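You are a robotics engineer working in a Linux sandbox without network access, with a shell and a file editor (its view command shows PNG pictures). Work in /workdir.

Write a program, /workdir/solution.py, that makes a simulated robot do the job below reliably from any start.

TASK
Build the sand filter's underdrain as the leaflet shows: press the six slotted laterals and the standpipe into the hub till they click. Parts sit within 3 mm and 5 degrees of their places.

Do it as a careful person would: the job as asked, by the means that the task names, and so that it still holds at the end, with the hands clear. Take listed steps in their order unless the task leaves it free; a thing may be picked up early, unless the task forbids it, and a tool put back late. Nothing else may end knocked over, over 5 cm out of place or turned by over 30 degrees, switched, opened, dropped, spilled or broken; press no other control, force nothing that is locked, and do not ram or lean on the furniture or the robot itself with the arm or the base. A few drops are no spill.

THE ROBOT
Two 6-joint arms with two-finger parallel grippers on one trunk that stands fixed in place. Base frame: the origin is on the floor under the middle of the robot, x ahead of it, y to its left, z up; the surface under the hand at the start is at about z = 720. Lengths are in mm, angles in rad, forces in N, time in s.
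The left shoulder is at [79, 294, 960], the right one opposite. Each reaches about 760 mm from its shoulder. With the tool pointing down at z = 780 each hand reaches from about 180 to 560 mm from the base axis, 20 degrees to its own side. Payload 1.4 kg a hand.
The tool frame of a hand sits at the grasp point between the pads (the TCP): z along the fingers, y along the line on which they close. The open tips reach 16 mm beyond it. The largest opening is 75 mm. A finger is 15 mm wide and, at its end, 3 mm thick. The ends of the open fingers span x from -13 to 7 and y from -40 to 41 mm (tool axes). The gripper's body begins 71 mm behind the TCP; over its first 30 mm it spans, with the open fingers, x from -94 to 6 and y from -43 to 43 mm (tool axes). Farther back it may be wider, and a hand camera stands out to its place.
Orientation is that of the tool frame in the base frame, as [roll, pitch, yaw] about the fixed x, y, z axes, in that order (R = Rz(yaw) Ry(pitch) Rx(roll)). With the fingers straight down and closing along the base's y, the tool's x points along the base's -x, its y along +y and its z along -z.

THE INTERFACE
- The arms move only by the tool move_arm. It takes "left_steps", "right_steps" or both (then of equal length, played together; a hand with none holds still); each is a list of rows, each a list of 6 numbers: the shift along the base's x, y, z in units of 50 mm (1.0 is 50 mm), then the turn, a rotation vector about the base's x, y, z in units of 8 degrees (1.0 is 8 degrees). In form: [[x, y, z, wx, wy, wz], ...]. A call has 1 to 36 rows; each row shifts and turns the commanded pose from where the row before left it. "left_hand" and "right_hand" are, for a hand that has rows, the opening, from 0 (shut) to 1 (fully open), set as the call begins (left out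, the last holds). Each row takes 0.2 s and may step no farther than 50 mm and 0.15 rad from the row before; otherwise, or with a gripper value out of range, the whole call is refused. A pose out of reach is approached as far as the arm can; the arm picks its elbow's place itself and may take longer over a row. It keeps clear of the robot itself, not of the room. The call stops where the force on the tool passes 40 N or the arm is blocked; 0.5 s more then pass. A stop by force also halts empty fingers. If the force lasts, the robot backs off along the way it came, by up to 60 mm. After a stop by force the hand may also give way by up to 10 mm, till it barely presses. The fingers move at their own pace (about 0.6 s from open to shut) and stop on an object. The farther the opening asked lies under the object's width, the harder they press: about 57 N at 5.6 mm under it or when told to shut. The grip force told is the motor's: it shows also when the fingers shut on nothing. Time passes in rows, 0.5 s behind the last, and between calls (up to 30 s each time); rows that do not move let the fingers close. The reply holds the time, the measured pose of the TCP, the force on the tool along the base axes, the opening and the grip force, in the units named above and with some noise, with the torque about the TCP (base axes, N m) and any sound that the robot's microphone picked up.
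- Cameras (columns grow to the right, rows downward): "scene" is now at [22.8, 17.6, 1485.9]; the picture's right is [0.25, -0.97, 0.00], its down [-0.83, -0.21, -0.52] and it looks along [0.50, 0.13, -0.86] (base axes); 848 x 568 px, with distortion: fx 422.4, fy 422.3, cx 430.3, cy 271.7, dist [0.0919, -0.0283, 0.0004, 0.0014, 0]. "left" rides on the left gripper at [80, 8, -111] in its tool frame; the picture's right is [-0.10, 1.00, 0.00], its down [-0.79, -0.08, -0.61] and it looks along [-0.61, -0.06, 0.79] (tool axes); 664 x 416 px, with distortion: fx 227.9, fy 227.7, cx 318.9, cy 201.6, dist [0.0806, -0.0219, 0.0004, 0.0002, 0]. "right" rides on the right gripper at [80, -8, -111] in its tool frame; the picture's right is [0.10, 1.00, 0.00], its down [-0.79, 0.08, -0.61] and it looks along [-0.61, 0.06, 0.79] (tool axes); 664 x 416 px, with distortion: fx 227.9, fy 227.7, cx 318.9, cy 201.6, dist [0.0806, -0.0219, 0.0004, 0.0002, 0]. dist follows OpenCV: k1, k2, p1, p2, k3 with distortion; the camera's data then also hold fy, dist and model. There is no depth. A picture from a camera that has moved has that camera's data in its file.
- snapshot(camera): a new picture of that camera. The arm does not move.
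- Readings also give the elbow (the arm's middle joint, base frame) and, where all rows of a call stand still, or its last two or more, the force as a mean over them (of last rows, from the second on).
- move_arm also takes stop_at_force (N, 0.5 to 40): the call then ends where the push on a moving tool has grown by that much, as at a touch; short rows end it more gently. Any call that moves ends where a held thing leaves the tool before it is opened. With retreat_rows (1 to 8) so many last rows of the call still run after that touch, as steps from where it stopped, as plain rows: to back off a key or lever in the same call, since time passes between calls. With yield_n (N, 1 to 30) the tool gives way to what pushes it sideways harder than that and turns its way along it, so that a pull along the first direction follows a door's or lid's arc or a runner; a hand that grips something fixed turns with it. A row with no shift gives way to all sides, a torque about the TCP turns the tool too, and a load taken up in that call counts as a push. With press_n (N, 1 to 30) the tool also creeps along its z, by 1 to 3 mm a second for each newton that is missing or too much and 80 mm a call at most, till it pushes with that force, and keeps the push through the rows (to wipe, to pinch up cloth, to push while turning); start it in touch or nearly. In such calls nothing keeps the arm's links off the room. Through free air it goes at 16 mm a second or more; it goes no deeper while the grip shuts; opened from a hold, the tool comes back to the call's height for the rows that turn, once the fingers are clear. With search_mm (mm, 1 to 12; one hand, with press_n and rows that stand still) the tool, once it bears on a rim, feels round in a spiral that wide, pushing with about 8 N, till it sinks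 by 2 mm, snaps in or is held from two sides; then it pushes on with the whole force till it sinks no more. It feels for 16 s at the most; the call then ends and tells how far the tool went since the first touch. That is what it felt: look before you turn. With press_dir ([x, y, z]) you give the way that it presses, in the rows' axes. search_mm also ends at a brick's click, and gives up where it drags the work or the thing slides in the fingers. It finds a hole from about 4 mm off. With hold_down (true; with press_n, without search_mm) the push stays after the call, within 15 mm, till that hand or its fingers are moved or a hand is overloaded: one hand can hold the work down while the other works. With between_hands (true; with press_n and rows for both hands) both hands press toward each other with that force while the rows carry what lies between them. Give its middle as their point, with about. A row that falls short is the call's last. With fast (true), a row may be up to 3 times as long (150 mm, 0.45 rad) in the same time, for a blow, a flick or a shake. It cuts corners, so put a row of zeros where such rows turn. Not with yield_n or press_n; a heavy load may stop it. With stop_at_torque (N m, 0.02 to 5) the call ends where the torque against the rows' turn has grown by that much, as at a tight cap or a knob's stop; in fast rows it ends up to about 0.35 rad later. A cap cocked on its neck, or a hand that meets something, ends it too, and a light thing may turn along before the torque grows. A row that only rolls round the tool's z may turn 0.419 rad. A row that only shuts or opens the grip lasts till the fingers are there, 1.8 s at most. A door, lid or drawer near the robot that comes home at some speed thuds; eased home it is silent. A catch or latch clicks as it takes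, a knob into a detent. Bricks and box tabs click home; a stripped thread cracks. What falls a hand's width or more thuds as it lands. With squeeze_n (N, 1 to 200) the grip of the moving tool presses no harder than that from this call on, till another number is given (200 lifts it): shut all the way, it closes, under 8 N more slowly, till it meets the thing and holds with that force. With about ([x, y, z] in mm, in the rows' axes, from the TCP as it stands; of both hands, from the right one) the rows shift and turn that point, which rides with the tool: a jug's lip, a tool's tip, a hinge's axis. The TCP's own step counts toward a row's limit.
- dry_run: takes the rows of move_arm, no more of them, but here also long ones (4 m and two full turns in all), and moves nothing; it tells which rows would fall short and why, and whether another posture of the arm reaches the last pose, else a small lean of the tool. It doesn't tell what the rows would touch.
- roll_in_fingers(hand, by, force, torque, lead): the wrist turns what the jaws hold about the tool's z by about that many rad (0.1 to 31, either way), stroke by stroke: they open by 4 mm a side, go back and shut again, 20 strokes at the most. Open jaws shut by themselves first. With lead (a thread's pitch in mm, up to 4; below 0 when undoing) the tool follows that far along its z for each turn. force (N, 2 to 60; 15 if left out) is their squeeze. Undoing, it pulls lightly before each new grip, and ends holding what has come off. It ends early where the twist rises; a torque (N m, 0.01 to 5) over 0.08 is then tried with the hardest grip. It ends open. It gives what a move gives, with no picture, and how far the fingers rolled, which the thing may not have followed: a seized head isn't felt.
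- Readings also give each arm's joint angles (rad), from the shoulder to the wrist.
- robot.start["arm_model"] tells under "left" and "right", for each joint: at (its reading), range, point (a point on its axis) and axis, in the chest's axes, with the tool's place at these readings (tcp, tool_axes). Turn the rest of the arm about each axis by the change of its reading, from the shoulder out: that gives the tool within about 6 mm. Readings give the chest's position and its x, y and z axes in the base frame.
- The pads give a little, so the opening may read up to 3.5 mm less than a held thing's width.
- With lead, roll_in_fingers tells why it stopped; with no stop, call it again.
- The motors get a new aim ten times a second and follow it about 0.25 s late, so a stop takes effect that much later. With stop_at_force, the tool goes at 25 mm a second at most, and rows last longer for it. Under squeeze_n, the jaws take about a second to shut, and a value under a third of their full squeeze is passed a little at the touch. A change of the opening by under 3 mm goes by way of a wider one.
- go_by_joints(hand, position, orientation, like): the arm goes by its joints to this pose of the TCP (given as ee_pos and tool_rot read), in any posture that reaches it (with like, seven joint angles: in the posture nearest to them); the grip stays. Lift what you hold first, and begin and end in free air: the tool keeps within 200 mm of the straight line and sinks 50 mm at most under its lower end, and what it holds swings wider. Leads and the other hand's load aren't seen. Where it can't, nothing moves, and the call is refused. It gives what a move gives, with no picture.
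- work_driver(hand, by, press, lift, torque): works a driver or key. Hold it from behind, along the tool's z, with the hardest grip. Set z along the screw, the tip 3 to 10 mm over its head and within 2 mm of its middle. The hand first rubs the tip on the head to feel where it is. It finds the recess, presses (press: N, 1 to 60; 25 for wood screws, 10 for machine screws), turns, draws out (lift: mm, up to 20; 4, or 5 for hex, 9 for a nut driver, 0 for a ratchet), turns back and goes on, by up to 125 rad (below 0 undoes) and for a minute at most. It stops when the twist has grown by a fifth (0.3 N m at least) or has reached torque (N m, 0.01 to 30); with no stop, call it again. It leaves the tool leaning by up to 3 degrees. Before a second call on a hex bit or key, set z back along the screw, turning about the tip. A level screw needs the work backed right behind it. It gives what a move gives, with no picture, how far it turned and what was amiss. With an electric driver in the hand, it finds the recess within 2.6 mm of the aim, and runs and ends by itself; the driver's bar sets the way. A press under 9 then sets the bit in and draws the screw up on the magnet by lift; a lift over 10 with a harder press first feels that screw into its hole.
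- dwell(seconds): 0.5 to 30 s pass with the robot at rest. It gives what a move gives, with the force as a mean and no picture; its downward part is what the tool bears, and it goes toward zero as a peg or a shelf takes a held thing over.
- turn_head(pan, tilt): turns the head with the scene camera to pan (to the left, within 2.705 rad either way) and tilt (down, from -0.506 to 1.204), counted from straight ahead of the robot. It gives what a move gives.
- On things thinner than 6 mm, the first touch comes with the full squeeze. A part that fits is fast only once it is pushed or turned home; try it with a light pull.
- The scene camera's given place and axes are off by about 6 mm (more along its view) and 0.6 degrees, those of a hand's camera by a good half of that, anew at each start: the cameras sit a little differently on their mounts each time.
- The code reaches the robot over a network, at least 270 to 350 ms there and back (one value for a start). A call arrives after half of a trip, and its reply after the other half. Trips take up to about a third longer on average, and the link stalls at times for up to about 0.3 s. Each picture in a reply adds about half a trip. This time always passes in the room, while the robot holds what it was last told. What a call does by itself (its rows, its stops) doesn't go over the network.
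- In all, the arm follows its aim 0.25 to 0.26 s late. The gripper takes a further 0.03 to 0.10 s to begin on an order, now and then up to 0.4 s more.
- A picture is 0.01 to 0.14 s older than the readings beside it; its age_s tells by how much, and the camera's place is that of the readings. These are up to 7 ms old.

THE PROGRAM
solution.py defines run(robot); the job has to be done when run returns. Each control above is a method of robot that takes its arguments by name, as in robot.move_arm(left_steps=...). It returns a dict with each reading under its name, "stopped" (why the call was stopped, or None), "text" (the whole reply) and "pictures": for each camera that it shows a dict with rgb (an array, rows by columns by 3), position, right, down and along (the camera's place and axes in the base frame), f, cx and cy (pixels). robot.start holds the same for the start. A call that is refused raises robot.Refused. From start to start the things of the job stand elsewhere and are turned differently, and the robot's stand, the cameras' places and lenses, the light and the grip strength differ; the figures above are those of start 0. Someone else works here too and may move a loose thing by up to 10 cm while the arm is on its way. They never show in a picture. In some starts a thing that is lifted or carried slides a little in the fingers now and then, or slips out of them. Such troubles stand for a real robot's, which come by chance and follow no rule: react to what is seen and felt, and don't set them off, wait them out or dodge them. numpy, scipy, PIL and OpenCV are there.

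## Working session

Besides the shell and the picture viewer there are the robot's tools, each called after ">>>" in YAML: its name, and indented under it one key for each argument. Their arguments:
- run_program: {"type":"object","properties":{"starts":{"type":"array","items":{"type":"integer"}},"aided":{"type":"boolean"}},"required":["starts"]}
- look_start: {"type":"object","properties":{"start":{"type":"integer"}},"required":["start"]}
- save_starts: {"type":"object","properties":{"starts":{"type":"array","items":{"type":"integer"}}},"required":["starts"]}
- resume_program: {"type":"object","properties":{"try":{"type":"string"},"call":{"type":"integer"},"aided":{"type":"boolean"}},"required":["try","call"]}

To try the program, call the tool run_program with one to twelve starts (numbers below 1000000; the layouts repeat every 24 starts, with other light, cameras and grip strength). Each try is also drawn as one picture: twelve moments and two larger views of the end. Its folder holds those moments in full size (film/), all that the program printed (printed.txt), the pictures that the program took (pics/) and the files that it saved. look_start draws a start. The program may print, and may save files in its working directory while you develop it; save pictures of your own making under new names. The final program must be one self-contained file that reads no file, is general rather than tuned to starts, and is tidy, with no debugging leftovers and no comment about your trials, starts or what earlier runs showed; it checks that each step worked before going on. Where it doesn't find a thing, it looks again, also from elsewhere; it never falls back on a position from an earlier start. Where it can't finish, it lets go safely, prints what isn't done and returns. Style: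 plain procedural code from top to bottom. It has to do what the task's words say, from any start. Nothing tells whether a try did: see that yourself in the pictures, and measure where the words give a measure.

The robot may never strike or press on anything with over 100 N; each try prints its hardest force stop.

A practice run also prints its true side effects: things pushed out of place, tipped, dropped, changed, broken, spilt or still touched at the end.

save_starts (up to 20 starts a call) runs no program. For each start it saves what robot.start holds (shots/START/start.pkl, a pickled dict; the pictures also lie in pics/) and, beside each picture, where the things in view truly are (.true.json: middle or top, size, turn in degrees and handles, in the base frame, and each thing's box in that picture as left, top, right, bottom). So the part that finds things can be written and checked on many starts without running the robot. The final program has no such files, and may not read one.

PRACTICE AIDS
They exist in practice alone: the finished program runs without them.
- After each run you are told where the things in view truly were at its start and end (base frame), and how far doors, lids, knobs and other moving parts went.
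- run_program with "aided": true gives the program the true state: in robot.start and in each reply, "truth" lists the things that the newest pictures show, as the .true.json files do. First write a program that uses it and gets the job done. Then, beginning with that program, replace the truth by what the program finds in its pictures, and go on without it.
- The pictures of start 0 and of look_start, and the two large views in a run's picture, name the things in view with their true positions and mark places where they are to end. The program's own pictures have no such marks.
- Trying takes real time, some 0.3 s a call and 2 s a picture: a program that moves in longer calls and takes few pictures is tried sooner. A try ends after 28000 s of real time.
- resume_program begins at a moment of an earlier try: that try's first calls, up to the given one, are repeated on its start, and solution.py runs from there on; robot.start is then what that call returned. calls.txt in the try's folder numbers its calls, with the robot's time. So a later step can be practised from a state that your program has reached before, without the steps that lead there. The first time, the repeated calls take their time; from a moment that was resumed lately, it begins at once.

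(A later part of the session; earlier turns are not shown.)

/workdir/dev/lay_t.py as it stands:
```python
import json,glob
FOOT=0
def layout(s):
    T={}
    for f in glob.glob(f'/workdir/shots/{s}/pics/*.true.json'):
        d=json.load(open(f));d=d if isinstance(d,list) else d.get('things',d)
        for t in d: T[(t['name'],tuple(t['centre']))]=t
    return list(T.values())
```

```bash
cd /workdir; cat src/h_task.py; cat dev/hook.py; cat dev/rep.py; cat dev/edit.py; ls dev runs
```

```text
# ---------------------------------------------------------------- the job

def ready(*hands):
    """Whether these hands are calibrated; those that are not, are calibrated now instead."""
    new = [hand for hand in hands if not ARM[hand]['calibrated']]
    for hand in new:
        calibrate(hand)
    return not new


def carry(thing, goals):
    """Move a thing to the first of the goals that a hand can take it to; tells if there is one."""
    plan = plan_carry(thing, goals)
    if plan and ready(plan[0]):
        hand, spin, grip, goal = plan
        pick(hand, thing, spin, grip)
        put_down(hand, goal @ grip)
    return bool(plan)


def clear_a_lateral():
    """Lay a lateral that cannot be gripped, or else the one most in the way, at its own side."""
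    loose = sorted((t for t in STATE['things'] if t['part'] is LATERAL), key=lambda t: t['pose'][1, 3])
    jobs = [(t, 'right' if i < len(loose) / 2 else 'left') for i, t in enumerate(loose)]
    jobs.sort(key=lambda job: (bool(holds(job[1], job[0], LATERAL_GRIPS)), norm(job[0]['pose'][:2, 3] - WORK)))
    for thing, hand in jobs:
        places = free_places(thing, (420, 330 * SIDE[hand]), -SIDE[hand] * np.array([0, 30, 60, 85, -30]))
        if carry(thing, (T for T in places if leeway(hand, T @ LATERAL_GRIPS[0]) > 0.15)):
            return
    raise Trouble('there is no way to fit the next laterals')


def line_up(hand, seat):
    """See how the lateral sits in the fingers and where its socket is, and bring the spigot
    before it. Gives the seat as seen; its height is known as well from the table's."""
    travel(hand, seat @ shift(-65, 0, 3) @ ARM[hand]['grip'])
    view = look(hand)
    pose, quality = polish([view], LATERAL, view['tool'] @ inv(ARM[hand]['grip']), (10, 1.5, 4, 0.1, 5, 1.5))
    if quality < 0.45:
        raise Trouble(f'the lateral is not as it should be in the {hand} hand')
    ARM[hand]['grip'] = inv(pose) @ view['tool']
    view['free'][:] = 1
    cover(view, pose, LATERAL['hulls'], 2)
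    seat = seat @ shift(*sight_bore(view, seat) * (0, 1, 0.5))
    goal = seat @ shift(-28, 0, 1.5) @ ARM[hand]['grip']
    if leeway(hand, goal) < -0.02 or headroom(ground(0, STATE['things']), body(hand), goal) < 1:
        raise Trouble(f'the lateral has turned too far in the {hand} hand')
    if not creep(hand, goal, 10):
        raise Trouble(f'the {hand} hand does not get to the socket')
    return seat


def depth(seats):
    """How far the held parts are short of their seats, together."""
    return -sum((inv(seat) @ held_pose(h))[0, 3] for h, seat in seats.items())


def press(seats, loose):
    """Lead the loose parts into their sockets, then press harder and harder till they click.
    Tells whether they went in."""
    def goals(short):
        return {h: seat @ shift(-short * (h in loose)) @ ARM[h]['grip'] for h, seat in seats.items()}

    STATE['clicks'] = 0
    for gap in (7, 3, 0, -4):
        nudge(goals(ARM[loose[0]]['held']['part']['spigot'] + gap))
    for step in range(10):
        if STATE['clicks'] >= len(loose) or step > 4 and depth(seats) > 8:
            break
        if apart(*(forward(h, ARM[h]['aim']) for h in ARM)) < 120:
            break
        nudge(goals(depth(seats) / len(loose) - 3), {h: 1.5 * seat[:3, 0] for h, seat in seats.items()})
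    relax(seats)
    return STATE['clicks'] >= len(loose) or depth(seats) < 7


def draw_back(seats, way):
    """Pull the hands back from their seats; gives how far they came, together."""
    before = depth(seats)
    slide({h: shift(*-way * seat[:3, 0]) @ where(h) for h, seat in seats.items()}, 4)
    return depth(seats) - before


def back_out():
    """After a press that failed, see whose lateral has stayed in the hub, and draw the others clear."""
    seats = {h: seat for h, seat in STATE.pop('seats').items() if ARM[h]['held']}
    homes = {h: ARM[h]['home'] for h in seats}
    for hand in seats:
        ARM[hand]['home'] = None
    draw_back(seats, 14)
    hub = level_hub(look('scene'), STATE['hub'], 45)
    loose = [h for h in seats if min(apart(held_pose(h), hub @ socket) for socket in SOCKETS) > 12]
    for hand in loose:
        ARM[hand]['home'] = homes[hand]
        draw_back({hand: seats[hand]}, 30)
    for hand in set(seats) - set(loose):
        creep(hand, seats[hand] @ shift(z=-1) @ ARM[hand]['grip'], 10)
    STATE['hub']['pose'] = level_hub(look('scene'), STATE['hub'], 25)
    return loose


def fit_pair(plan):
    """Press two laterals into opposite sockets, each backing the other, and try them by a pull."""
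    hub, loose = STATE['hub'], [h for h in ARM if plan[h][1]]
    for hand in sorted(ARM, key=lambda h: h not in loose):
        socket, thing, spin, grip = plan[hand]
        pick(hand, thing or dict(part=LATERAL, pose=hub['pose'] @ SOCKETS[socket]), spin, grip)
        if not thing:
            ARM[hand]['home'] = None
    for lift in (1.2, 2.5, 0, 1.5, 3.5, -1):
        STATE['seats'] = seats = {h: line_up(h, hub['pose'] @ SOCKETS[plan[h][0]]) @ shift(z=lift)
                                  if h in loose else held_pose(h) for h in ARM}
        if press(seats, loose) and draw_back(seats, 14) < 10:
            del STATE['seats']
            break
        if not (loose := back_out()):
            break
    else:
        raise Trouble('the pair of laterals does not click home')
    for hand in ARM:
        ARM[hand]['home'] = None
    relax(ARM)


def sight_pipe(hand):
    """The poses of the hub and of the standpipe that the other hand holds over it."""
    other, hub, doubt = OTHER[hand], STATE['hub'], (10, 10, 10, 0.1, 6, 6)
    heights = ground(35, [ARM[other]['held']], [apply(where(other), body(other))])
    poses = viewpoints(hand, hub['pose'][:3, 3] + 65 * Z, [(-20, y, 105) for y in (-110, 110)],
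                       (20, 35, 50), (0,), heights)
    poses = [T for T in poses if (T - hub['pose'])[1, 3] * SIDE[hand] > 20]
    views, guesses = [], [held_pose(other)]
    for _ in poses[:4]:
        seen = [view['angles'] for view in views]
        travel(hand, unlike(hand, poses, seen) if seen else max(poses, key=lambda T: leeway(hand, T)), 0)
        views.append(look(hand))
        cover(views[-1], where(other), [hand_points(PIPE['width'])], 8)
        guesses.append(seek(views[-1], PIPE, guesses[0], 25, doubt)[0])
        pipe, quality = max((polish(views, PIPE, guess, doubt) for guess in guesses), key=lambda t: t[1])
        if seen and quality > 0.45:
            break
    else:
        raise Trouble('the standpipe does not show as it should over the hub')
    for view in views:
        cover(view, pipe, PIPE['hulls'], 2)
    return polish(views, hub['part'], sight(views[-1], hub, 20), (10, 10, 4, 1, 1, 5))[0], pipe


def fit_pipe(thing, hand, spin, grip, swing):
    """Stand the pipe over the hub, line it up as the other hand sees it, and press it home."""
    pick(hand, thing, spin, grip)
    seat = STATE['hub']['pose'] @ turn(Z, swing) @ TOP_SOCKET
    for _ in range(5):
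        travel(hand, shift(z=50) @ seat @ ARM[hand]['grip'])
        hub, pipe = sight_pipe(OTHER[hand])
        ARM[hand]['grip'] = inv(pipe) @ where(hand)
        seat = hub @ turn(Z, swing) @ TOP_SOCKET
        if norm(apply(inv(seat) @ pipe, np.array([99 * X, -99 * X]))[:, 1:], axis=1).max() > 15:
            continue
        creep(hand, shift(z=33) @ seat @ ARM[hand]['grip'], 7)
        ARM[hand]['home'], home = None, ARM[hand]['home']
        if press({hand: seat}, [hand]):
            return
        ARM[hand]['home'] = home
        draw_back({hand: seat}, 35)
    raise Trouble('the standpipe does not click home')


def next_pair():
    """Fit the next pair of laterals, or make room for it."""
    plan = plan_pair()
    if plan and ready(*ARM):
        fit_pair(plan)
    elif not plan and not carry(STATE['hub'], hub_places()):
        clear_a_lateral()


def next_pipe():
    """Fit the standpipe, or bring the hub or the standpipe to where that can be done."""
    hub, pipe = STATE['hub'], next((t for t in STATE['things'] if t['part'] is PIPE), None)
    if not pipe:
        raise Trouble('the standpipe is not to be seen')
    ways = pipe_holds(pipe)
    if plan := plan_pipe(ways, hub['pose']):
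        if ready(*ARM):
            fit_pipe(pipe, *plan)
        return
    places = free_places(hub, (470, 100), [heading(hub['pose'])])
    if ways and carry(hub, (T for T in places if plan_pipe(ways, T))):
        return
    places = free_places(pipe, (500, -300), (90, 45, 135, 0, 180))
    if not carry(pipe, (T for T in places if plan_pipe(pipe_holds(dict(part=PIPE, pose=T)), hub['pose']))):
        raise Trouble('there is no way to fit the standpipe')


def let_go():
    """Put back the loose parts that the hands hold, open the hands and park them."""
    if 'seats' in STATE:
        back_out()
    for hand in ARM:
        ARM[hand]['home'], home = None, ARM[hand]['home']
        if ARM[hand]['held'] and home is not None:
            put_down(hand, home)
        elif ARM[hand]['held']:
            release(hand)
    for hand in ARM:
        park(hand)


def run(robot):
    STATE.clear()
    STATE.update(robot=robot, reply=robot.start, things=[], rests=[], clutter=np.zeros(SIZE, np.float32),
                 clicks=0, failures=0, dice=np.random.default_rng(0))
    for hand in ARM:
        ARM[hand].update(errors=np.zeros(15), way=np.zeros(6), aim=motor_angles(hand), held=None, home=None,
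                         calibrated=False, adrift=False)
    part, most = HUB, 0
    for step in range(50):
        try:
            let_go()
            if STATE['failures'] > 7 or step > 44:
                break
            survey()
            part = STATE['hub']['part']
            if len(part['filled']) > most:
                most, STATE['failures'] = len(part['filled']), 0
            if open_pairs():
                next_pair()
            elif not part['topped']:
                next_pipe()
            else:
                break
        except (Trouble, robot.Refused) as trouble:
            print('Trouble:', trouble)
            STATE['failures'] += 1
    print(f"{len(part['filled'])} of the 6 laterals are in the hub, and the standpipe is{'' if part['topped'] else ' not'}.")


# ================= DEV HOOK
import pickle as _pk, time as _tm, traceback as _tb
np.set_printoptions(precision=1, suppress=True, linewidth=200)
_L = dict(calls=[], looks=[], fits=[], truth=None, n=0)
_NAMES = {'filter hub': 'hub', 'slotted lateral': 'lateral', 'standpipe': 'standpipe'}
class _Proxy:
    def __init__(s, r): s._r = r; s.start = r.start; s.Refused = r.Refused
    def __getattr__(s, name):
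        f = getattr(s._r, name)
        def g(**kw):
            r = f(**kw); _L['n'] += 1
            if r.get('truth') is not None: _L['truth'] = r['truth']
            _L['calls'].append((name, kw, {k: v for k, v in r.items() if k != 'pictures'}, {h: {k: v for k, v in ARM[h].items() if k != 'held'} for h in ARM}))
            if name == 'snapshot':
                _L['looks'].append(dict(n=_L['n'], cam=kw['camera'], pic=dict(r['pictures'][kw['camera']]), truth=r.get('truth'), r={k: v for k, v in STATE['reply'].items() if k != 'pictures'},
                                        arm={h: {k: v for k, v in ARM[h].items() if k != 'held'} for h in ARM}))
            if r.get('heard'): _p('   heard', r['heard'])
            if r.get('stopped'): _p('   STOPPED', r['stopped'])
            return r
        return g
_D = []; _print = print
def _p(*a): _D.append(' '.join(map(str, (f"[{_L['n']:3d} {STATE['reply'].get('t', 0):5.0f}]", *a))))
def print(*a): _D.append(' '.join(map(str, a))); _print(*a)
def _things():
    t = _L['truth']
    return [] if t is None else (t['things'] if isinstance(t, dict) else t)
def _vs(name, pose):
    ts = [t for t in _things() if _NAMES.get(t['name']) == name]
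    if not ts: return ''
    c = pose[:3, 3] + (29 * Z if name == 'hub' else 0)
    t = min(ts, key=lambda t: norm(c - t['centre']))
    dy = wrap(heading(pose) - t['yaw'], 60) if name == 'hub' else wrap(heading(pose) - t['yaw'] - 90, 360)
    return f"err {c - t['centre']} yaw {dy:.1f} ttilt {t['tilt']}"
def _ps(T): return f"{T[:3, 3]} h{heading(T):.0f} p{np.degrees(np.arcsin(T[2, 0])):.1f}"
def _wrap(name, before=None, after=None):
    f = globals()[name]
    def g(*a, **k):
        t0 = _tm.process_time()
        if before: before(*a, **k)
        r = f(*a, **k)
        if after: after(r, _tm.process_time() - t0, *a, **k)
        return r
    globals()[name] = g
def _polished(r, dt, views, part, guess, doubt, start=None):
    _L['q'] = r[1]; _L['fits'].append((_L['n'], part['name'], part.get('filled'), r[0], r[1], guess, [v['pose'] for v in views]))
_wrap('polish', None, _polished)
_wrap('survey', None, lambda r, dt: _p(f'survey {dt:.1f}s', STATE['hub']['part']['filled'], STATE['hub']['part']['topped'], len(STATE['things']), 'hub', _ps(STATE['hub']['pose']), _vs('hub', STATE['hub']['pose']), f"q{_L['q']:.2f}"))
_wrap('sight', None, lambda r, dt, v, t, *a: 'tool' in v and _p('  sight', t['part']['name'], f"q{_L['q']:.2f} moved {r[:3, 3] - t['pose'][:3, 3]}", _vs(t['part']['name'], r)))
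_wrap('calibrate', lambda h: _p('calibrate', h), lambda r, dt, h: _p('  errors', ARM[h]['errors'] * np.repeat([1000, 1, 1000], [6, 6, 3])))
_wrap('pick', lambda h, t, s, g: _p('pick', h, t['part']['name'], _ps(t['pose']), 'spin', s, 'grip', untwist(g)[:3]), lambda r, dt, h, *a: _p('  opening', opening(h)))
_wrap('creep', None, lambda r, dt, h, g, *a: _p('  creep', h, r, (where(h) - g)[:3, 3]))
_wrap('nudge', None, lambda r, dt, *a: _L.get('seats') and _p('    ', _seatinfo(_L['seats'])))
_wrap('back_out', None, lambda r, dt: _p('  back_out', r, f"q{_L['q']:.2f}"))
_wrap('put_down', lambda h, g: _p('put_down', h, _ps(g)))
_wrap('line_up', lambda h, s: _L.update(g0=ARM[h]['grip']), lambda r, dt, h, s: _p('  line_up', h, f"q{_L['q']:.2f}", untwist(_L['g0'] @ inv(ARM[h]['grip'])) * np.repeat([1, 57.3], 3), 'bore', (inv(s) @ r)[1:3, 3]))
def _tip(h): return 60 if ARM[h]['held']['part'] is LATERAL else 99
def _seatinfo(seats): return ' '.join(f"{h[0]} {untwist(shift(-_tip(h)) @ inv(s) @ held_pose(h) @ shift(_tip(h))) * np.repeat([1, 57.3], 3)} F{np.array(STATE['reply'][h + '_wrist_force']) @ s[:3, :3]}" for h, s in seats.items())
_wrap('press', lambda s, f: (_L.update(seats=s), _p('press', _seatinfo(s))), lambda r, dt, s, f: (_L.update(seats=None), _p('  pressed', r, STATE['clicks'], f'depth {depth(s):.1f}')))
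_wrap('draw_back', None, lambda r, dt, s, w: _p(f'  draw_back {w} -> {r:.1f}'))
_wrap('sight_pipe', None, lambda r, dt, *a: _p('  sight_pipe hub', _vs('hub', r[0]), 'pipe', _vs('standpipe', r[1]), 'rel', r[1][:3, 3] + 99 * r[1][:3, 0] - r[0][:3, 3], 'axis', r[1][:3, 0] * 57.3, 'q', [round(f[4], 2) for f in _L['fits'][-3:]]))
_wrap('fit_pipe', lambda t, h, s, g, sw: _p('fit_pipe', h, s, sw))
_run = run
def run(robot):
    _L.update(calls=[], looks=[], fits=[], truth=robot.start.get('truth'), n=0)
    try:
        _run(_Proxy(robot))
    except Exception:
        print(_tb.format_exc())
    _p('END'); open('detail.txt', 'w').write('\n'.join(_D)); _D.clear()
    _pk.dump(_L, open('log.pkl', 'wb'))
# compact report of runs: python rep.py 016 [017 ...]
import sys,glob,re
for pre in sys.argv[1:]:
  for d in sorted(glob.glob(f'/workdir/runs/{pre}*')):
    L=open((glob.glob(d+'/detail.txt')+[d+'/printed.txt'])[0]).read().split('\n');out=[]
    for l in L:
        m=re.match(r'\[\s*(\d+)\s+\d+\] (.*)',l);n,t=(m[1],m[2].strip()) if m else ('',l)
        if t.startswith('survey'): mm=re.match(r'survey (\S+) \((.*?)\) (\w+) (\d)',t);k=len(re.findall(r'\d',mm[2]));tot=k+(mm[3]=='True')+int(mm[4]);out.append(f"S{k}{'T'*(mm[3]=='True')}"+('' if tot==8 else f'(!{tot}@{n})'))
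        elif t.startswith('pick'): out.append(t.split()[1][0]+':'+t.split()[2][:3])
        elif t.startswith('calibrate'): out.append('cal')
        elif t.startswith('put_down'): out.append('put')
        elif t.startswith('pressed'): out.append(f"<{t[8]}{t.split()[2]} {t.split()[-1]}>")
        elif t.startswith('back_out'): out.append(t+'@'+n)
        elif t.startswith('heard') and not set(t.replace(',','').split())<={'heard','snap'}: out.append(t.upper()+'@'+n)
        elif t.startswith('STOPPED'): out.append(t+'@'+n)
        elif not m and t: out.append('{'+t.replace('Trouble: ','')+(f'@{last}' if 'Trouble' in t else '')+'}')
        if m: last=n
    print(d.split('/')[-1],' '.join(out).replace('{6 of the 6 laterals are in the hub, and the standpipe is.}','OK'))
def sub(f,*pairs):
    s=open('/workdir/src/'+f).read()
    for a,b in zip(pairs[::2],pairs[1::2]):
        assert a in s,(f,a); s=s.replace(a,b)
    open('/workdir/src/'+f,'w').write(s)
def swap(f,start,end,new):
    s=open('/workdir/src/'+f).read();i=s.index(start);j=s.index(end,i+1) if end else len(s)
    open('/workdir/src/'+f,'w').write(s[:i]+new+s[j:])
dev:
a1.py
a10.py
a11.py
a12.py
a13.py
a14.py
a15.py
a2.py
a3.py
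a4.py
a5.py
a6.py
a7.py
a8.py
a9.py
an2.py
b1.py
b10.py
b11.py
b12.py
b13.py
b2.py
b3.py
b4.py
b5.py
b6.py
b7.py
b8.py
b9.py
base0.py
cal1.py
cal2.py
cal3.py
cal4.py
cal5.py
cal6.py
d1.py
d2.py
d3.py
e1.py
e2.py
e3.py
e4.py
e5.py
e6.py
e7.py
e8.py
e9.py
edit.py
fing.py
fit0.py
fit1.py
fit2.py
fit3.py
hook.py
kin.py
kin0.py
kp.py
lay.py
lay_t.py
lib.py
load.py
mot0.py
mot1.py
pg.py
pg2.py
pg3.py
pg4.py
rep.py
sim.py
simall.sh
st.py
t1.py
t2.py
t3.py
t4.py
t4b.py
t5.py
t6.py
t7.py
t8.py
t9.py
v.py
x1.py
x2.py
x3.py
x4.py

runs:
003_start6
004_start22
005_start22
006_start22
006_start7
006_start8
007_start22
008_start22
009_start22
010_start3
011_start0
012_start0
013_start0
014_start0
015_start0
016_start1
016_start2
016_start3
016_start5
016_start6
016_start7
017_start1
017_start3
017_start5
017_start7
018_start0
019_start1
019_start17
019_start19
019_start3
019_start4
019_start9
020_start10
020_start11
020_start12
020_start13
020_start14
020_start15
020_start16
020_start18
020_start20
020_start21
020_start23
020_start8
021_start13
022_start13
```

```bash
cd /workdir/dev; python rep.py 020 | cut -c1-700; cat lib.py | head -60; cat a4.py; cat a3.py
```

```text
020_start10 S0 cal S0 l:hub put S0 cal S0 l:lat r:lat <T2 2.9> S2 l:hub put S2 l:lat r:lat <T2 3.2> S4 l:hub put S4 l:lat r:lat <T2 3.1> S6 r:sta <T1 2.2> S6T OK
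020_start11 S0 cal S0 l:hub put S0 cal S0 l:lat r:lat <T2 1.8> S2 l:hub put S2 l:lat r:lat <T2 2.2> S4 l:hub put S4 l:lat r:lat <T2 -0.0> S6 r:sta <T1 2.6> S6T OK
020_start12 S0 cal S0 l:hub put S0 cal S0 l:lat r:lat <F1 15.0> back_out ['left'] q0.69@121 <T1 2.1> S2 l:hub put S2 l:lat r:lat <F1 18.0> back_out ['left'] q0.74@220 <T1 1.0> S4 l:hub put S4 l:lat r:lat <F1 18.2> back_out ['left'] q0.75@317 <F0 16.9> back_out ['left'] q0.73@340 <F0 13.7> back_out ['left'] q0.74@364 <T1 1.4> S6 r:sta <T1 3.3> S6T OK
020_start13 S0 cal cal S0 l:lat r:lat <T2 1.8> S2 l:hub put S2 l:lat r:lat <T2 1.5> S4 l:hub put S4 l:lat r:lat <T2 2.3> S6 r:sta STOPPED stopped in row 14 (right hand): the held thing left the tool; the commanded pose is now the measured one@259 {the standpipe slipped out of the right hand@259} S6 r:sta STOPPED stopped in row 17 (right hand): the held thing left the tool; the commanded pose is now the measured one@275 {the standpipe slipped out of the right hand@275} HEARD THUD, THUD@276 S6(!7@284) {the standpipe is not to be seen@284} S6(!7@292) {the standpipe is not to be seen@292} S6(!7@300) {the standpipe is not to be seen@300} S6(!7@308) {the standpipe is not to be seen@308} S6(!7@316)
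020_start14 S0 cal S0 l:hub put S0 cal S0 l:lat r:lat <T2 -0.4> S2 l:hub put S2 l:lat r:lat <T2 -0.8> S4 l:hub put S4 l:lat r:lat <T2 -0.3> S6 r:sta <T1 1.9> S6T OK
020_start15 S0 cal {the left hand does not get to see the hub@4} S0 cal S0 l:hub put S0 cal S0 l:lat r:lat <T2 3.0> S2 l:hub put S2 l:lat r:lat <T2 2.6> S4 r:lat put S4 l:hub put S4 l:lat r:lat <T2 3.1> S6 r:sta <T1 2.0> S6T OK
020_start16 S0 cal cal {the right hand does not get to see the hub@39} S0 l:hub put S0 cal S0 l:lat r:lat <T2 5.9> S2 l:hub put S2 l:lat r:lat <T2 2.3> S4 l:hub put S4 l:lat r:lat <T2 2.4> S6 r:sta <T1 2.6> S6T OK
020_start18 S0 cal cal S0 l:lat r:lat <T2 4.3> S2 l:hub put S2 l:lat r:lat <T2 4.3> S4 l:hub put S4 l:lat r:lat <T2 3.9> S6 r:sta {the right hand has no clear way@267} put S6 r:sta {the right hand has no clear way@285} put S6 r:sta <T1 4.0> S6T OK
020_start20 S0 cal S0 l:hub put S0 cal S0 l:lat r:lat <T2 1.0> S2 l:hub put S2 l:lat r:lat <T2 1.4> S4 r:lat put S4 l:hub put S4 l:lat r:lat <T2 1.5> S6 r:sta <F0 18.7> <T1 2.8> S6T OK
020_start21 S0 cal cal S0 l:lat r:lat <T2 1.5> S2 l:hub put S2 l:lat r:lat <T2 1.4> S4 l:hub put S4 l:lat r:lat <T2 1.4> S6 r:sta <T1 1.4> S6T OK
020_start23 S0 cal {the left hand does not get to see the hub@4} S0 cal S0 l:hub put S0 cal S0 l:lat r:lat <T2 2.1> S2 l:hub put S2 l:lat r:lat <T2 1.7> S4 l:hub put S4 l:lat r:lat <T2 0.9> S6 r:sta <T1 3.7> S5(!7@328) {there is no way to fit the next laterals@328} S6(!7@336) {the standpipe is not to be seen@336} S6(!7@344) {the standpipe is not to be seen@344} S6(!7@352) {the standpipe is not to be seen@352} S5(!7@360) {there is no way to fit the next laterals@360} S6(!7@368) {the standpipe is not to be seen@368} S5(!7@376) {there is no way to fit the next laterals@376} S6(!7@384) {the standpipe is not to be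 seen@384} {6 of the 6 laterals are in the hub, and the standpipe is not.}
020_start8 S0 cal S0 l:hub put S0 cal S0 l:lat r:lat <T2 3.7> S2 l:hub put S2 l:lat r:lat <T2 2.7> S4 l:hub put S4 l:lat r:lat <T2 2.6> S6 r:sta <T1 2.5> S6T OK
import pickle,json,glob,sys,time
for _f in [f[:-3] for f in sorted(__import__('os').listdir('/workdir/src'))]: exec(compile(open(f'/workdir/src/{_f}.py').read(),_f+'.py','exec'))
np.set_printoptions(precision=2,suppress=True,linewidth=200)
for _h in ARM: ARM[_h].update(errors=np.zeros(15),way=np.zeros(6),held=None)
NAMES={'filter hub':HUB,'slotted lateral':LATERAL,'standpipe':PIPE}
def tpose(t):
    if t['name']=='filter hub': return flat(*t['centre'][:2],0,t['yaw'])
    return flat(*t['centre'][:2],t['centre'][2]-720,t['yaw']+90)
def overlay(rgb,view,items,s=3,size=(400,330),flip=True):
    uv=[]
    for part,pose in items:
        shows,P,n,way,st=match_edges(view,part,pose,1.5);uv.append(project(view,apply(pose,P))[shows])
    uv=np.vstack(uv)
    c=(uv.min(0)+uv.max(0))/2 if len(uv) else np.array([320,200]);k=-s if flip else s
    A=np.array([[k,0,size[0]/2-k*c[0]],[0,k,size[1]/2-k*c[1]]],float)
    im=(255*(rgb/255.)**.7).astype('uint8');im[...,1]=np.where(view['free']>.5,im[...,1],im[...,1]*.85)
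    im=cv2.warpAffine(im,A,size,flags=cv2.INTER_CUBIC)
    for p in uv: cv2.circle(im,tuple(int(round(x)) for x in A@[*p,1]),1,(255,0,0),-1)
    return im
def sheet(tiles,fn='/tmp/a.png',cols=4):
    tiles=list(tiles)
    while len(tiles)%cols: tiles.append(tiles[0]*0)
    cv2.imwrite(fn,np.vstack([np.hstack(tiles[i:i+cols]) for i in range(0,len(tiles),cols)])[...,::-1])
# arm errors known from earlier bundle fits (dev only)
KNOWN={(22,'left'):([16,4,-3,-14,4,-55],[-7,2,-2]),(22,'right'):([9,18,-9,43,69,-21],[8,5,-1]),(7,'left'):([3,0,2,22,4,95],[6,-1,-2]),(7,'right'):([-8,6,3,-8,18,36],[-2,-1,-3]),(8,'left'):([14,7,-3,-38,24,25],[-9,-2,1]),(8,'right'):([-7,3,-5,-15,-7,13],[-5,-4,-7])}
def handview(a,errors=None,raw=False):
    h=a['cam'];v=develop(a['pic']);e=np.zeros(15) if errors is None else errors
    v['angles']=backward(h,v['pose']@inv(MOUNT[h]))-BACKLASH*(a['arm'][h]['way'] if 'arm' in a and not raw else 0);v['pose']=camera_pose(h,v['angles'],e);v['tool']=true_pose(h,v['angles'],e)
    o=a['r'][h+'_opening'];cover(v,v['tool'],finger(1,o)+finger(-1,o)+[PALM],4);v['rgb']=a['pic']['rgb'];return v
def known(s,h): o,b=KNOWN[s,h];return np.r_[np.array(o)*1e-3,b,np.zeros(6)]
def multi(views,part,guess,doubt,r=6):
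    best=None
    for d in itertools.product((0,-r,r),(0,-r,r),(0,-r,r)):
        if np.count_nonzero(d)>2: continue
        p,q=fit(views,part,shift(*d)@guess,doubt,(6,4,3,2,1.5,1.5))
        if best is None or q>best[1]:best=p,q
    return best
def refit(make,vals,free,data,rounds=5,width=1.5):
    """data: list of [view,pose]"""
    for it in range(rounds):
        part=make(**vals);n=len(free);A=np.eye(n)*1.;b=np.zeros(n);Q=[]
        parts=[make(**{**vals,k:vals[k]+.02}) for k in free]
        for d in data:
            v=d[0];d[1],q=fit([v],part,d[1],(10,10,10,5 if part is not None and make is hub_shape else 10,5,5),(width,width));pose=d[1];Q.append(q)
            shows,P,nn,way,st=match_edges(v,part,pose,width);eye=apply(inv(pose),v['pose'][:3,3])
            u0=project(v,apply(pose,P))
            try: Jd=np.array([((project(v,apply(pose,outline(p,eye)[:,:3]))-u0)*nn).sum(1)/.02 for p in parts]).T
            except ValueError: continue
            pr=np.diag([.1]*3+[.001]*3);Jp=np.array([((project(v,apply(pose@twist(x),P))-u0)*nn).sum(1) for x in pr]).T/pr.diagonal()
            w=shows*np.clip((st-1.5)/6,0,1)/(1+(way/(.4*width))**2)
            H=Jp.T@(Jp*w[:,None])+np.diag([.01]*3+[100]*3);C=Jd.T@(Jp*w[:,None])
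            A+=Jd.T@(Jd*w[:,None])-C@np.linalg.solve(H,C.T);b+=Jd.T@(w*way)-C@np.linalg.solve(H,Jp.T@(w*way))
        s=np.linalg.solve(A,b)
        for k,x in zip(free,s): vals[k]=float(round(vals[k]+x,3))
        print(round(np.mean(Q),3),{k:round(vals[k],2) for k in free})
    return vals
exec(open('lib.py').read())
L=pickle.load(open(f'../runs/{sys.argv[1]}/log.pkl','rb'))
ns=eval(sys.argv[2]);tiles=[]
for a in L['looks']:
    if a['n'] in ns:
        rgb=a['pic']['rgb']
        if a['cam']=='scene':
            v=develop(a['pic']);c=project(v,np.array([[430,30,730.]]))[0].astype(int);im=cv2.resize(rgb[c[1]-85:c[1]+85,c[0]-150:c[0]+150],(600,340),interpolation=cv2.INTER_CUBIC)
        else: im=cv2.resize(rgb[::-1,::-1],(600,340))
        im=im.copy();cv2.putText(im,str(a['n']),(5,20),0,.7,(255,0,0),2);tiles.append(im)
sheet(tiles,cols=3)
exec(open('lib.py').read())
L=pickle.load(open(f'../runs/{sys.argv[1]}/log.pkl','rb'))
np.set_printoptions(precision=1,suppress=True,linewidth=200)
for a,b in eval(sys.argv[2]):
  for n,(name,kw,r,arm) in enumerate(L['calls'],1):
    if a<=n<=b and r.get('truth'):
        T=r['truth'];T=T['things'] if isinstance(T,dict) else T
        hub=[t for t in T if t['name']=='filter hub']
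        if not hub: print(n,'nohub');continue
        hub=hub[0];s=f"{n} hub {hub['centre']} {hub['yaw']} t{hub['tilt']}"
        for t in T:
            if t['name']=='slotted lateral' and norm(np.subtract(t['centre'],hub['centre']))<140:
                P=tpose(t);d=np.subtract(hub['centre'],t['centre']);k=round((t['yaw']+90-hub['yaw'])/60);ax=turn(Z,hub['yaw']+60*k)[:3,:3]
                s+=f" | {(-d@ax+[94,0,8])} y{wrap(t['yaw']+90-hub['yaw'],60):.0f} t{t['tilt']}"
        print(s,r.get('heard') or '')
  print()
```

```bash
cd /workdir/runs/020_start13; ls; grep -n -A40 'fit_pipe' detail.txt | head -80; cat printed.txt | tail -30
```

```text
calls.txt
detail.txt
film
film.png
log.pkl
pics
printed.txt
solution.py
111:[246   580] fit_pipe right -40 150
112-[246   580] pick right standpipe [ 699.6 -141.9  748. ] h91 p0.0 spin -40 grip [-88.1  -0.    7.7]
113-[249   592]   sight standpipe q0.97 moved [ 0.8 -5.1  1. ] err [-1.5  9.   1. ] yaw 0.5 ttilt 90
114-[252   596]   sight standpipe q0.96 moved [ 0.  -0.   0.2] err [-1.5  9.   1.2] yaw 0.6 ttilt 90
115-[257   604]   creep right True [-1.1  1.7 -1.3]
116-[258   606]   opening 39.2
117-[259   606]    STOPPED stopped in row 14 (right hand): the held thing left the tool; the commanded pose is now the measured one
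118-Trouble: the standpipe slipped out of the right hand
119-[262   619] survey 3.6s (0, 1, 2, 3, 4, 5) False 2 hub [434.5  48.3 720. ] h29 p0.0 err [-1.5  8.3  0. ] yaw 0.5 ttilt 0 q0.79
120:[262   619] fit_pipe right -40 150
121-[262   619] pick right standpipe [ 698.2 -140.1  748. ] h90 p0.0 spin -40 grip [-88.1  -0.    7.7]
122-[265   631]   sight standpipe q0.96 moved [ 1.7 -5.5  0.2] err [-1.1  8.4  1.2] yaw -179.9 ttilt 90
123-[269   636]   sight standpipe q0.96 moved [-0.1  0.   0.1] err [-1.2  8.4  1.4] yaw -179.8 ttilt 90
124-[273   643]   creep right True [-1.2  0.8 -1.1]
125-[274   645]   opening 39.2
126-[275   645]    STOPPED stopped in row 17 (right hand): the held thing left the tool; the commanded pose is now the measured one
127-Trouble: the standpipe slipped out of the right hand
128-[276   649]    heard thud, thud
129-[284   674] survey 13.0s (0, 1, 2, 3, 4, 5) False 1 hub [434.5  48.3 720. ] h29 p0.0 err [-1.5  8.3  0. ] yaw 0.5 ttilt 0 q0.78
130-Trouble: the standpipe is not to be seen
131-[292   696] survey 12.4s (0, 1, 2, 3, 4, 5) False 1 hub [434.4  48.2 720. ] h28 p0.0 err [-1.6  8.2  0. ] yaw 0.5 ttilt 0 q0.78
132-Trouble: the standpipe is not to be seen
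133-[300   718] survey 14.3s (0, 1, 2, 3, 4, 5) False 1 hub [434.5  48.2 720. ] h28 p0.0 err [-1.5  8.2  0. ] yaw 0.5 ttilt 0 q0.80
134-Trouble: the standpipe is not to be seen
135-[308   740] survey 12.0s (0, 1, 2, 3, 4, 5) False 1 hub [434.5  48.3 720. ] h28 p0.0 err [-1.5  8.3  0. ] yaw 0.5 ttilt 0 q0.79
136-Trouble: the standpipe is not to be seen
137-[316   760] survey 12.2s (0, 1, 2, 3, 4, 5) False 1 hub [434.4  48.3 720. ] h29 p0.0 err [-1.6  8.3  0. ] yaw 0.5 ttilt 0 q0.79
138-Trouble: the standpipe is not to be seen
139-[324   781] survey 13.5s (0, 1, 2, 3, 4, 5) False 1 hub [434.4  48.1 720. ] h28 p0.0 err [-1.6  8.1  0. ] yaw 0.4 ttilt 0 q0.78
140-Trouble: the standpipe is not to be seen
141-6 of the 6 laterals are in the hub, and the standpipe is not.
142-[324   781] END
Trouble: the standpipe slipped out of the right hand
Trouble: the standpipe slipped out of the right hand
Trouble: the standpipe is not to be seen
Trouble: the standpipe is not to be seen
Trouble: the standpipe is not to be seen
Trouble: the standpipe is not to be seen
Trouble: the standpipe is not to be seen
Trouble: the standpipe is not to be seen
6 of the 6 laterals are in the hub, and the standpipe is not.
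```

View /workdir/runs/020_start13/film.png

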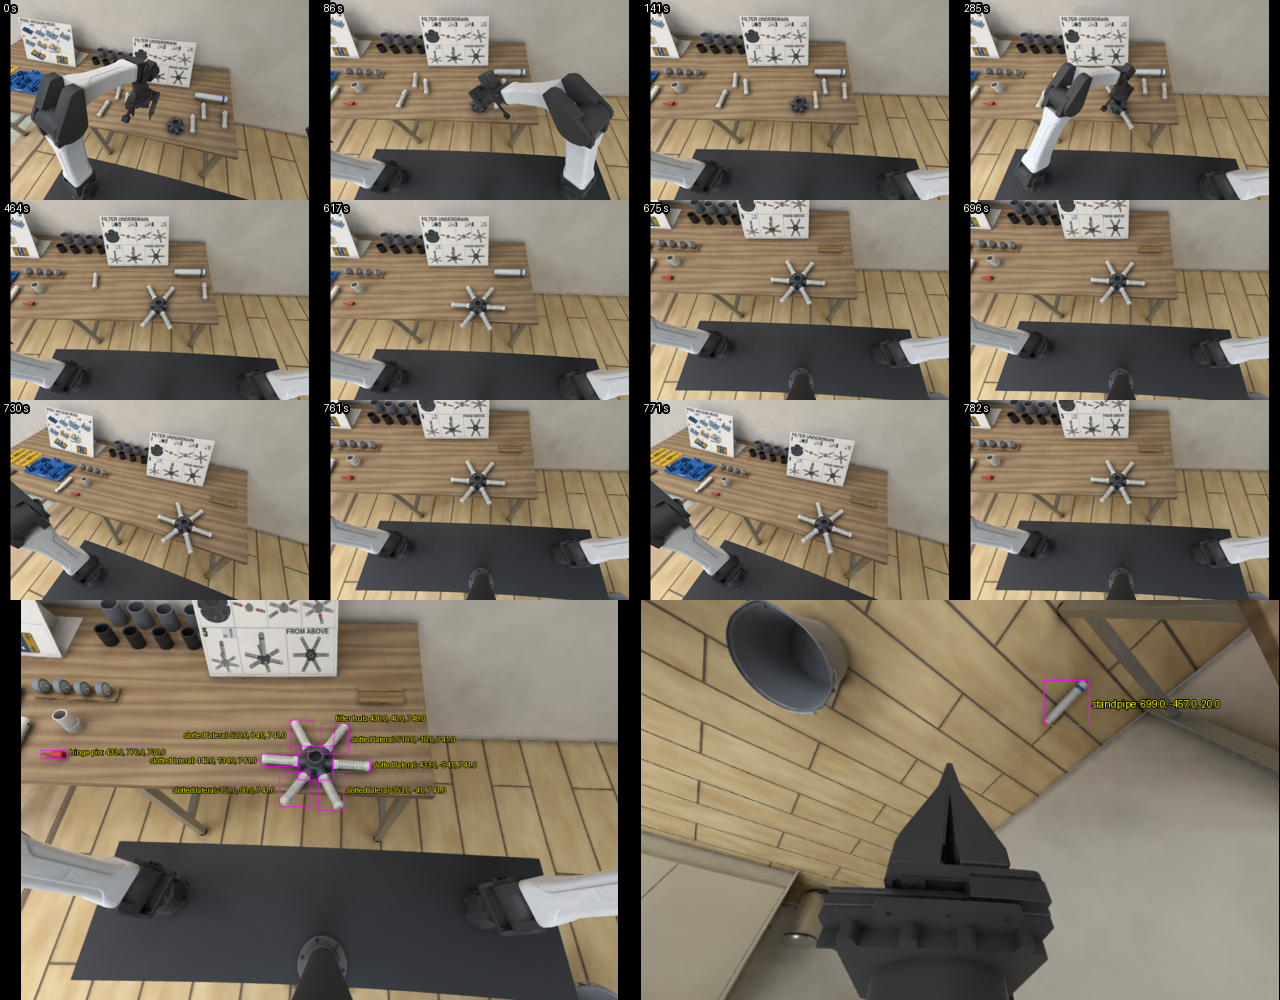

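```bash
cd /workdir; cat dev/x4.py; cat runs/021_start13/printed.txt | cut -c1-250 | head -50; cat runs/022_start13/printed.txt | cut -c1-250 | head -50
```

```text
def run(robot):
    r=robot.start;R=Rotation.from_euler('xyz',r['right_tool_rot']).as_matrix()
    def show(r,cam):
        s=robot.snapshot(camera=cam)
        T=s['truth'];T=T['things'] if isinstance(T,dict) else T
        print(r['t'],r['right_ee_pos'],r['right_opening'],r['right_gripper_force'],r['stopped'],r.get('heard'),[(t['centre'],t['tilt']) for t in T if t['name']=='standpipe'])
    r=robot.move_arm(right_steps=[[*(R[:,2]*4/50),0,0,0]]*2+[[0]*6])
    r=robot.move_arm(right_steps=[[0]*6]*5,right_hand=0);show(r,'right')
    for i in range(7):
        r=robot.move_arm(right_steps=[[0,0,.2,0,0,0]]*2);show(r,'right')
        if r['stopped']: break
607.6 [699.4, -242.4, 761.4] 39.2 52.9 None None [([703.0, -156.0, 748.0], 90)]
609.5 [693.8, -242.3, 763.5] 39.2 52.6 None None [([696.0, -156.0, 749.0], 90)]
611.4 [689.6, -242.5, 775.3] 39.2 53.3 None None [([691.0, -157.0, 759.0], 90)]
613.5 [690.7, -242.7, 800.6] 22.6 0.1 None None [([695.0, -155.0, 747.0], 90)]
615.1 [690.7, -243.3, 799.3] 0.0 33.9 stopped in row 1 (right hand): the held thing left the tool; the commanded pose is now the measured one None [([695.0, -155.0, 747.0], 90)]
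607.8 [705.5, -241.3, 756.3] 39.2 52.6 None None [([704.0, -155.0, 748.0], 90)]
609.6 [706.0, -241.1, 757.8] 39.2 52.4 None None [([704.0, -155.0, 748.0], 90)]
611.5 [700.4, -241.3, 759.6] 39.2 52.9 None None [([698.0, -156.0, 748.0], 90)]
613.3 [696.9, -241.4, 774.2] 39.2 52.5 None None [([694.0, -155.0, 763.0], 90)]
615.3 [695.3, -240.9, 790.9] 40.8 0.6 None None [([700.0, -157.0, 748.0], 90)]
616.9 [695.9, -241.8, 793.1] 0.0 37.7 stopped in row 1 (right hand): the held thing left the tool; the commanded pose is now the measured one None [([700.0, -157.0, 748.0], 90)]
```

```bash
cd /workdir/dev; cat sim.py; cat simall.sh; grep -n -B8 -A8 'slipped' ../runs/017_start5/printed.txt ../runs/017_start5/detail.txt 2>/dev/null | cut -c1-220 | head -40
```

```text
# kinematic dry run of the planner with true poses
exec(open('lib.py').read())
import lay_t
class R:
    class Refused(Exception): pass
    def __init__(s): s.start={}
Q={};LOG=[];W={}
def motor_angles(h): return Q[h].copy()
def angles(h): return Q[h].copy()
OPEN={h:75 for h in ARM}
def opening(h): return OPEN[h]
def aims_along(h,path): return list(path)
def lean(h,f): return np.zeros(6)
def send(aims,grips=None):
    for h in aims:
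        for q in aims[h]:
            if (q<LOW-.06).any() or (q>HIGH+.06).any(): LOG.append('LIMIT')
        Q[h]=aims[h][-1];ARM[h]['aim']=Q[h];W['rows']=W.get('rows',0)+len(aims[h])
    for h,w in (grips or {}).items(): OPEN[h]=w if w else W.get('width',0)
def nudge(goals,f=None): send({h:[np.clip(angles_for(h,g),LOW-.05,HIGH+.05)] for h,g in goals.items()})
def sight_bore(v,s): return np.zeros(3)
def look(c): return dict(angles=Q[c].copy(),pose=camera_pose(c,Q[c]),tool=where(c),free=np.ones(1))
def cover(*a): pass
def sight(v,t,*a): W['width']=t['part']['width'];return t['pose']
def calibrate(h):
    poses=viewpoints(h,STATE['hub']['pose'][:3,3]+30*Z,[(25,y,105) for y in (-35,0,35)],(0,20,40),(-20,0,20),ground(30));LOG.append(f'cal{h[0]}{len(poses)}')
    if not poses: raise Trouble('cal')
    tried=[]
    for i in range(6):
        p=unlike(h,poses,tried) if tried else poses[0];tried.append(angles_for(h,p));travel(h,p,75)
    park(h);ARM[h]['calibrated']=True
def seek(v,p,g,*a): return g,1
def polish(v,p,g,*a): return g,1
def press(seats,f):
    slide({h:seats[h]@ARM[h]['grip'] for h in seats});STATE['clicks']=2;hub=STATE['hub'];f=set(hub['part']['filled']);top=False
    for h in seats:
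        t=ARM[h]['held'];W['things']=[x for x in W['things'] if x is not t]
        if t['part'] is PIPE: top=True
        else: f.add(min(range(6),key=lambda k:apart(hub['pose']@SOCKETS[k],seats[h])))
    W['new']=hub_shape(tuple(sorted(f)),top);LOG.append(('PIPE' if top else 'pair')+'%.1f'%min(Q[h][2] for h in seats));return True
def draw_back(s,w): return 0
_carry=carry
def carry(t,goals):
    cal=sum(ARM[h]["calibrated"] for h in ARM);r=_carry(t,goals)
    if r and cal==sum(ARM[h]["calibrated"] for h in ARM): LOG.append(f"{t['part']['name'][:3]}>{t['pose'][0,3]:.0f},{t['pose'][1,3]:.0f}")
    return r
def survey():
    if 'new' in W: W['things'][0]['part']=W.pop('new')
    for t in W['things']: t['pose']=flat(*t['pose'][:2,3],t['part']['height'] if t['part'] is not PIPE else max(20,t['pose'][2,3]-720),heading(t['pose']))
    STATE['things']=list(W['things']);STATE['hub']=W['things'][0];STATE['clutter']=W['clutter']
    if 'table' not in STATE:
        STATE['table']=np.zeros(SIZE,np.uint8);paint(STATE['table'],np.vstack([apply(t['pose'],t['part']['skin']) for t in W['things']]),1);STATE['table']=cv2.erode(STATE['table'],disc(20))
        STATE['rests']=[dict(part=PIPE_REST,pose=shift(z=-PIPE['height'])@t['pose']) for t in W['things'] if t['part'] is PIPE]
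    if W.get('disturb'): W.pop('disturb')()
_print=print
_fp=fit_pipe
def fit_pipe(t,h,sp,g,sw): LOG.append(f"{h[0]},{sp},g{[x is g for x in PIPE_GRIPS].index(True)},{sw}");_fp(t,h,sp,g,sw)
_lg=let_go
def let_go():
    if sum("Trouble" in x for x in LOG)>1: raise SystemError
    _lg()
def print(*a): LOG.append('['+' '.join(map(str,a)).replace('6 of the 6 laterals are in the hub, and the standpipe is.','OK')+']')
def one(s,seed=None):
    T=lay_t.layout(s);W.clear();LOG.clear();rng=np.random.default_rng(seed or 0)
    things=[dict(part=NAMES[t['name']],pose=flat(*t['centre'][:2],NAMES[t['name']]['height'],heading(tpose(t)))) for t in T if t['name'] in NAMES];things.sort(key=lambda t:t['part'] is not HUB)
    W['things']=things;W['clutter']=np.zeros(SIZE,np.float32)
    P=np.vstack([apply(t['pose'],t['part']['skin']) for t in things]);pp=[t for t in things if t['part'] is PIPE][0]['pose'];yc=pp[1,3]+140
    xf=P[abs(P[:,1]-yc)<210,0].max()+40;paint(W['clutter'],box((xf,990),(yc-190,yc+190),(0,)),280)
    if seed:
        def disturb():
            for _ in range(200):
                t=things[rng.integers(len(things))];a=rng.uniform(0,6.28);r=rng.uniform(40,100)
                p=shift(r*np.cos(a),r*np.sin(a))@t['pose']@turn(Z,rng.uniform(-180,180) if seed%2 else rng.uniform(-20,20))
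                if headroom(ground(8,[t]),t['part']['skin'],p)>-2 and on_table(p[:3,3]): t['pose']=p;LOG.append(f"(moved {t['part']['name'][:3]} {p[0,3]:.0f},{p[1,3]:.0f},{heading(p):.0f})");return
        W['disturb']=disturb
    for h in ARM: Q[h]=backward(h,PARK[h]);OPEN[h]=75
    t0=time.time()
    try: run(R())
    except SystemError: pass
    _print(s,seed or '',round(time.time()-t0),W['rows'],' '.join(LOG),flush=True)
if __name__=='__main__':
    for s in eval(sys.argv[1]): one(*s) if isinstance(s,tuple) else one(s)
export OMP_NUM_THREADS=1 OPENBLAS_NUM_THREADS=1
(timeout 550 python sim.py "($1)[0::2]" > /tmp/s0.txt 2>&1 &  timeout 550 python sim.py "($1)[1::2]" > /tmp/s1.txt 2>&1; wait); cat /tmp/s0.txt /tmp/s1.txt | cut -c1-300
../runs/017_start5/printed.txt-125-[293   678] survey 4.5s (0, 1, 2, 3, 4, 5) False 2 hub [396.2  38.8 720. ] h30 p0.0 err [0.2 0.8 0. ] yaw -0.3 ttilt 0 q0.79
../runs/017_start5/printed.txt-126-[293   678] fit_pipe right -5 160
../runs/017_start5/printed.txt-127-[293   678] pick right standpipe [ 615.  -159.3  748. ] h80 p0.0 spin -5 grip [-88.1  -0.    7.7]
../runs/017_start5/printed.txt-128-[296   691]   sight standpipe q0.97 moved [ 2.5 -0.4 -0.4] err [ 2.6  1.2 -0.4] yaw 0.5 ttilt 90
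../runs/017_start5/printed.txt-129-[299   695]   sight standpipe q0.96 moved [-0.4  0.2 -0.7] err [ 2.1  1.4 -1.1] yaw 0.5 ttilt 90
../runs/017_start5/printed.txt-130-[304   703]   creep right True [-1.4  1.  -1.5]
../runs/017_start5/printed.txt-131-[305   705]   opening 39.2
../runs/017_start5/printed.txt-132-[306   705]    STOPPED stopped in row 11 (right hand): the held thing left the tool; the commanded pose is now the measured one
../runs/017_start5/printed.txt:133:Trouble: the standpipe slipped out of the right hand
../runs/017_start5/printed.txt-134-[309   716] survey 4.5s (0, 1, 2, 3, 4, 5) False 2 hub [396.1  38.9 720. ] h30 p0.0 err [0.1 0.9 0. ] yaw -0.3 ttilt 0 q0.79
../runs/017_start5/printed.txt-135-[309   716] fit_pipe right -5 160
../runs/017_start5/printed.txt-136-[309   716] pick right standpipe [ 615.1 -159.6  748. ] h80 p0.0 spin -5 grip [-88.1  -0.    7.7]
../runs/017_start5/printed.txt-137-[312   728]   sight standpipe q0.97 moved [ 2.1 -0.5 -0.7] err [2.2 0.9 0.3] yaw 0.4 ttilt 90
../runs/017_start5/printed.txt-138-[315   732]   sight standpipe q0.97 moved [-0.3  0.4 -0.8] err [ 1.9  1.3 -0.5] yaw 0.4 ttilt 90
../runs/017_start5/printed.txt-139-[320   740]   creep right True [-0.9  0.  -0.7]
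../runs/017_start5/printed.txt-140-[321   742]   opening 38.9
../runs/017_start5/printed.txt-141-[329   768]   sight hub q0.67 moved [ 3.4 -0.1  2. ] err [3.6 0.8 2. ] yaw -0.6 ttilt 0
```

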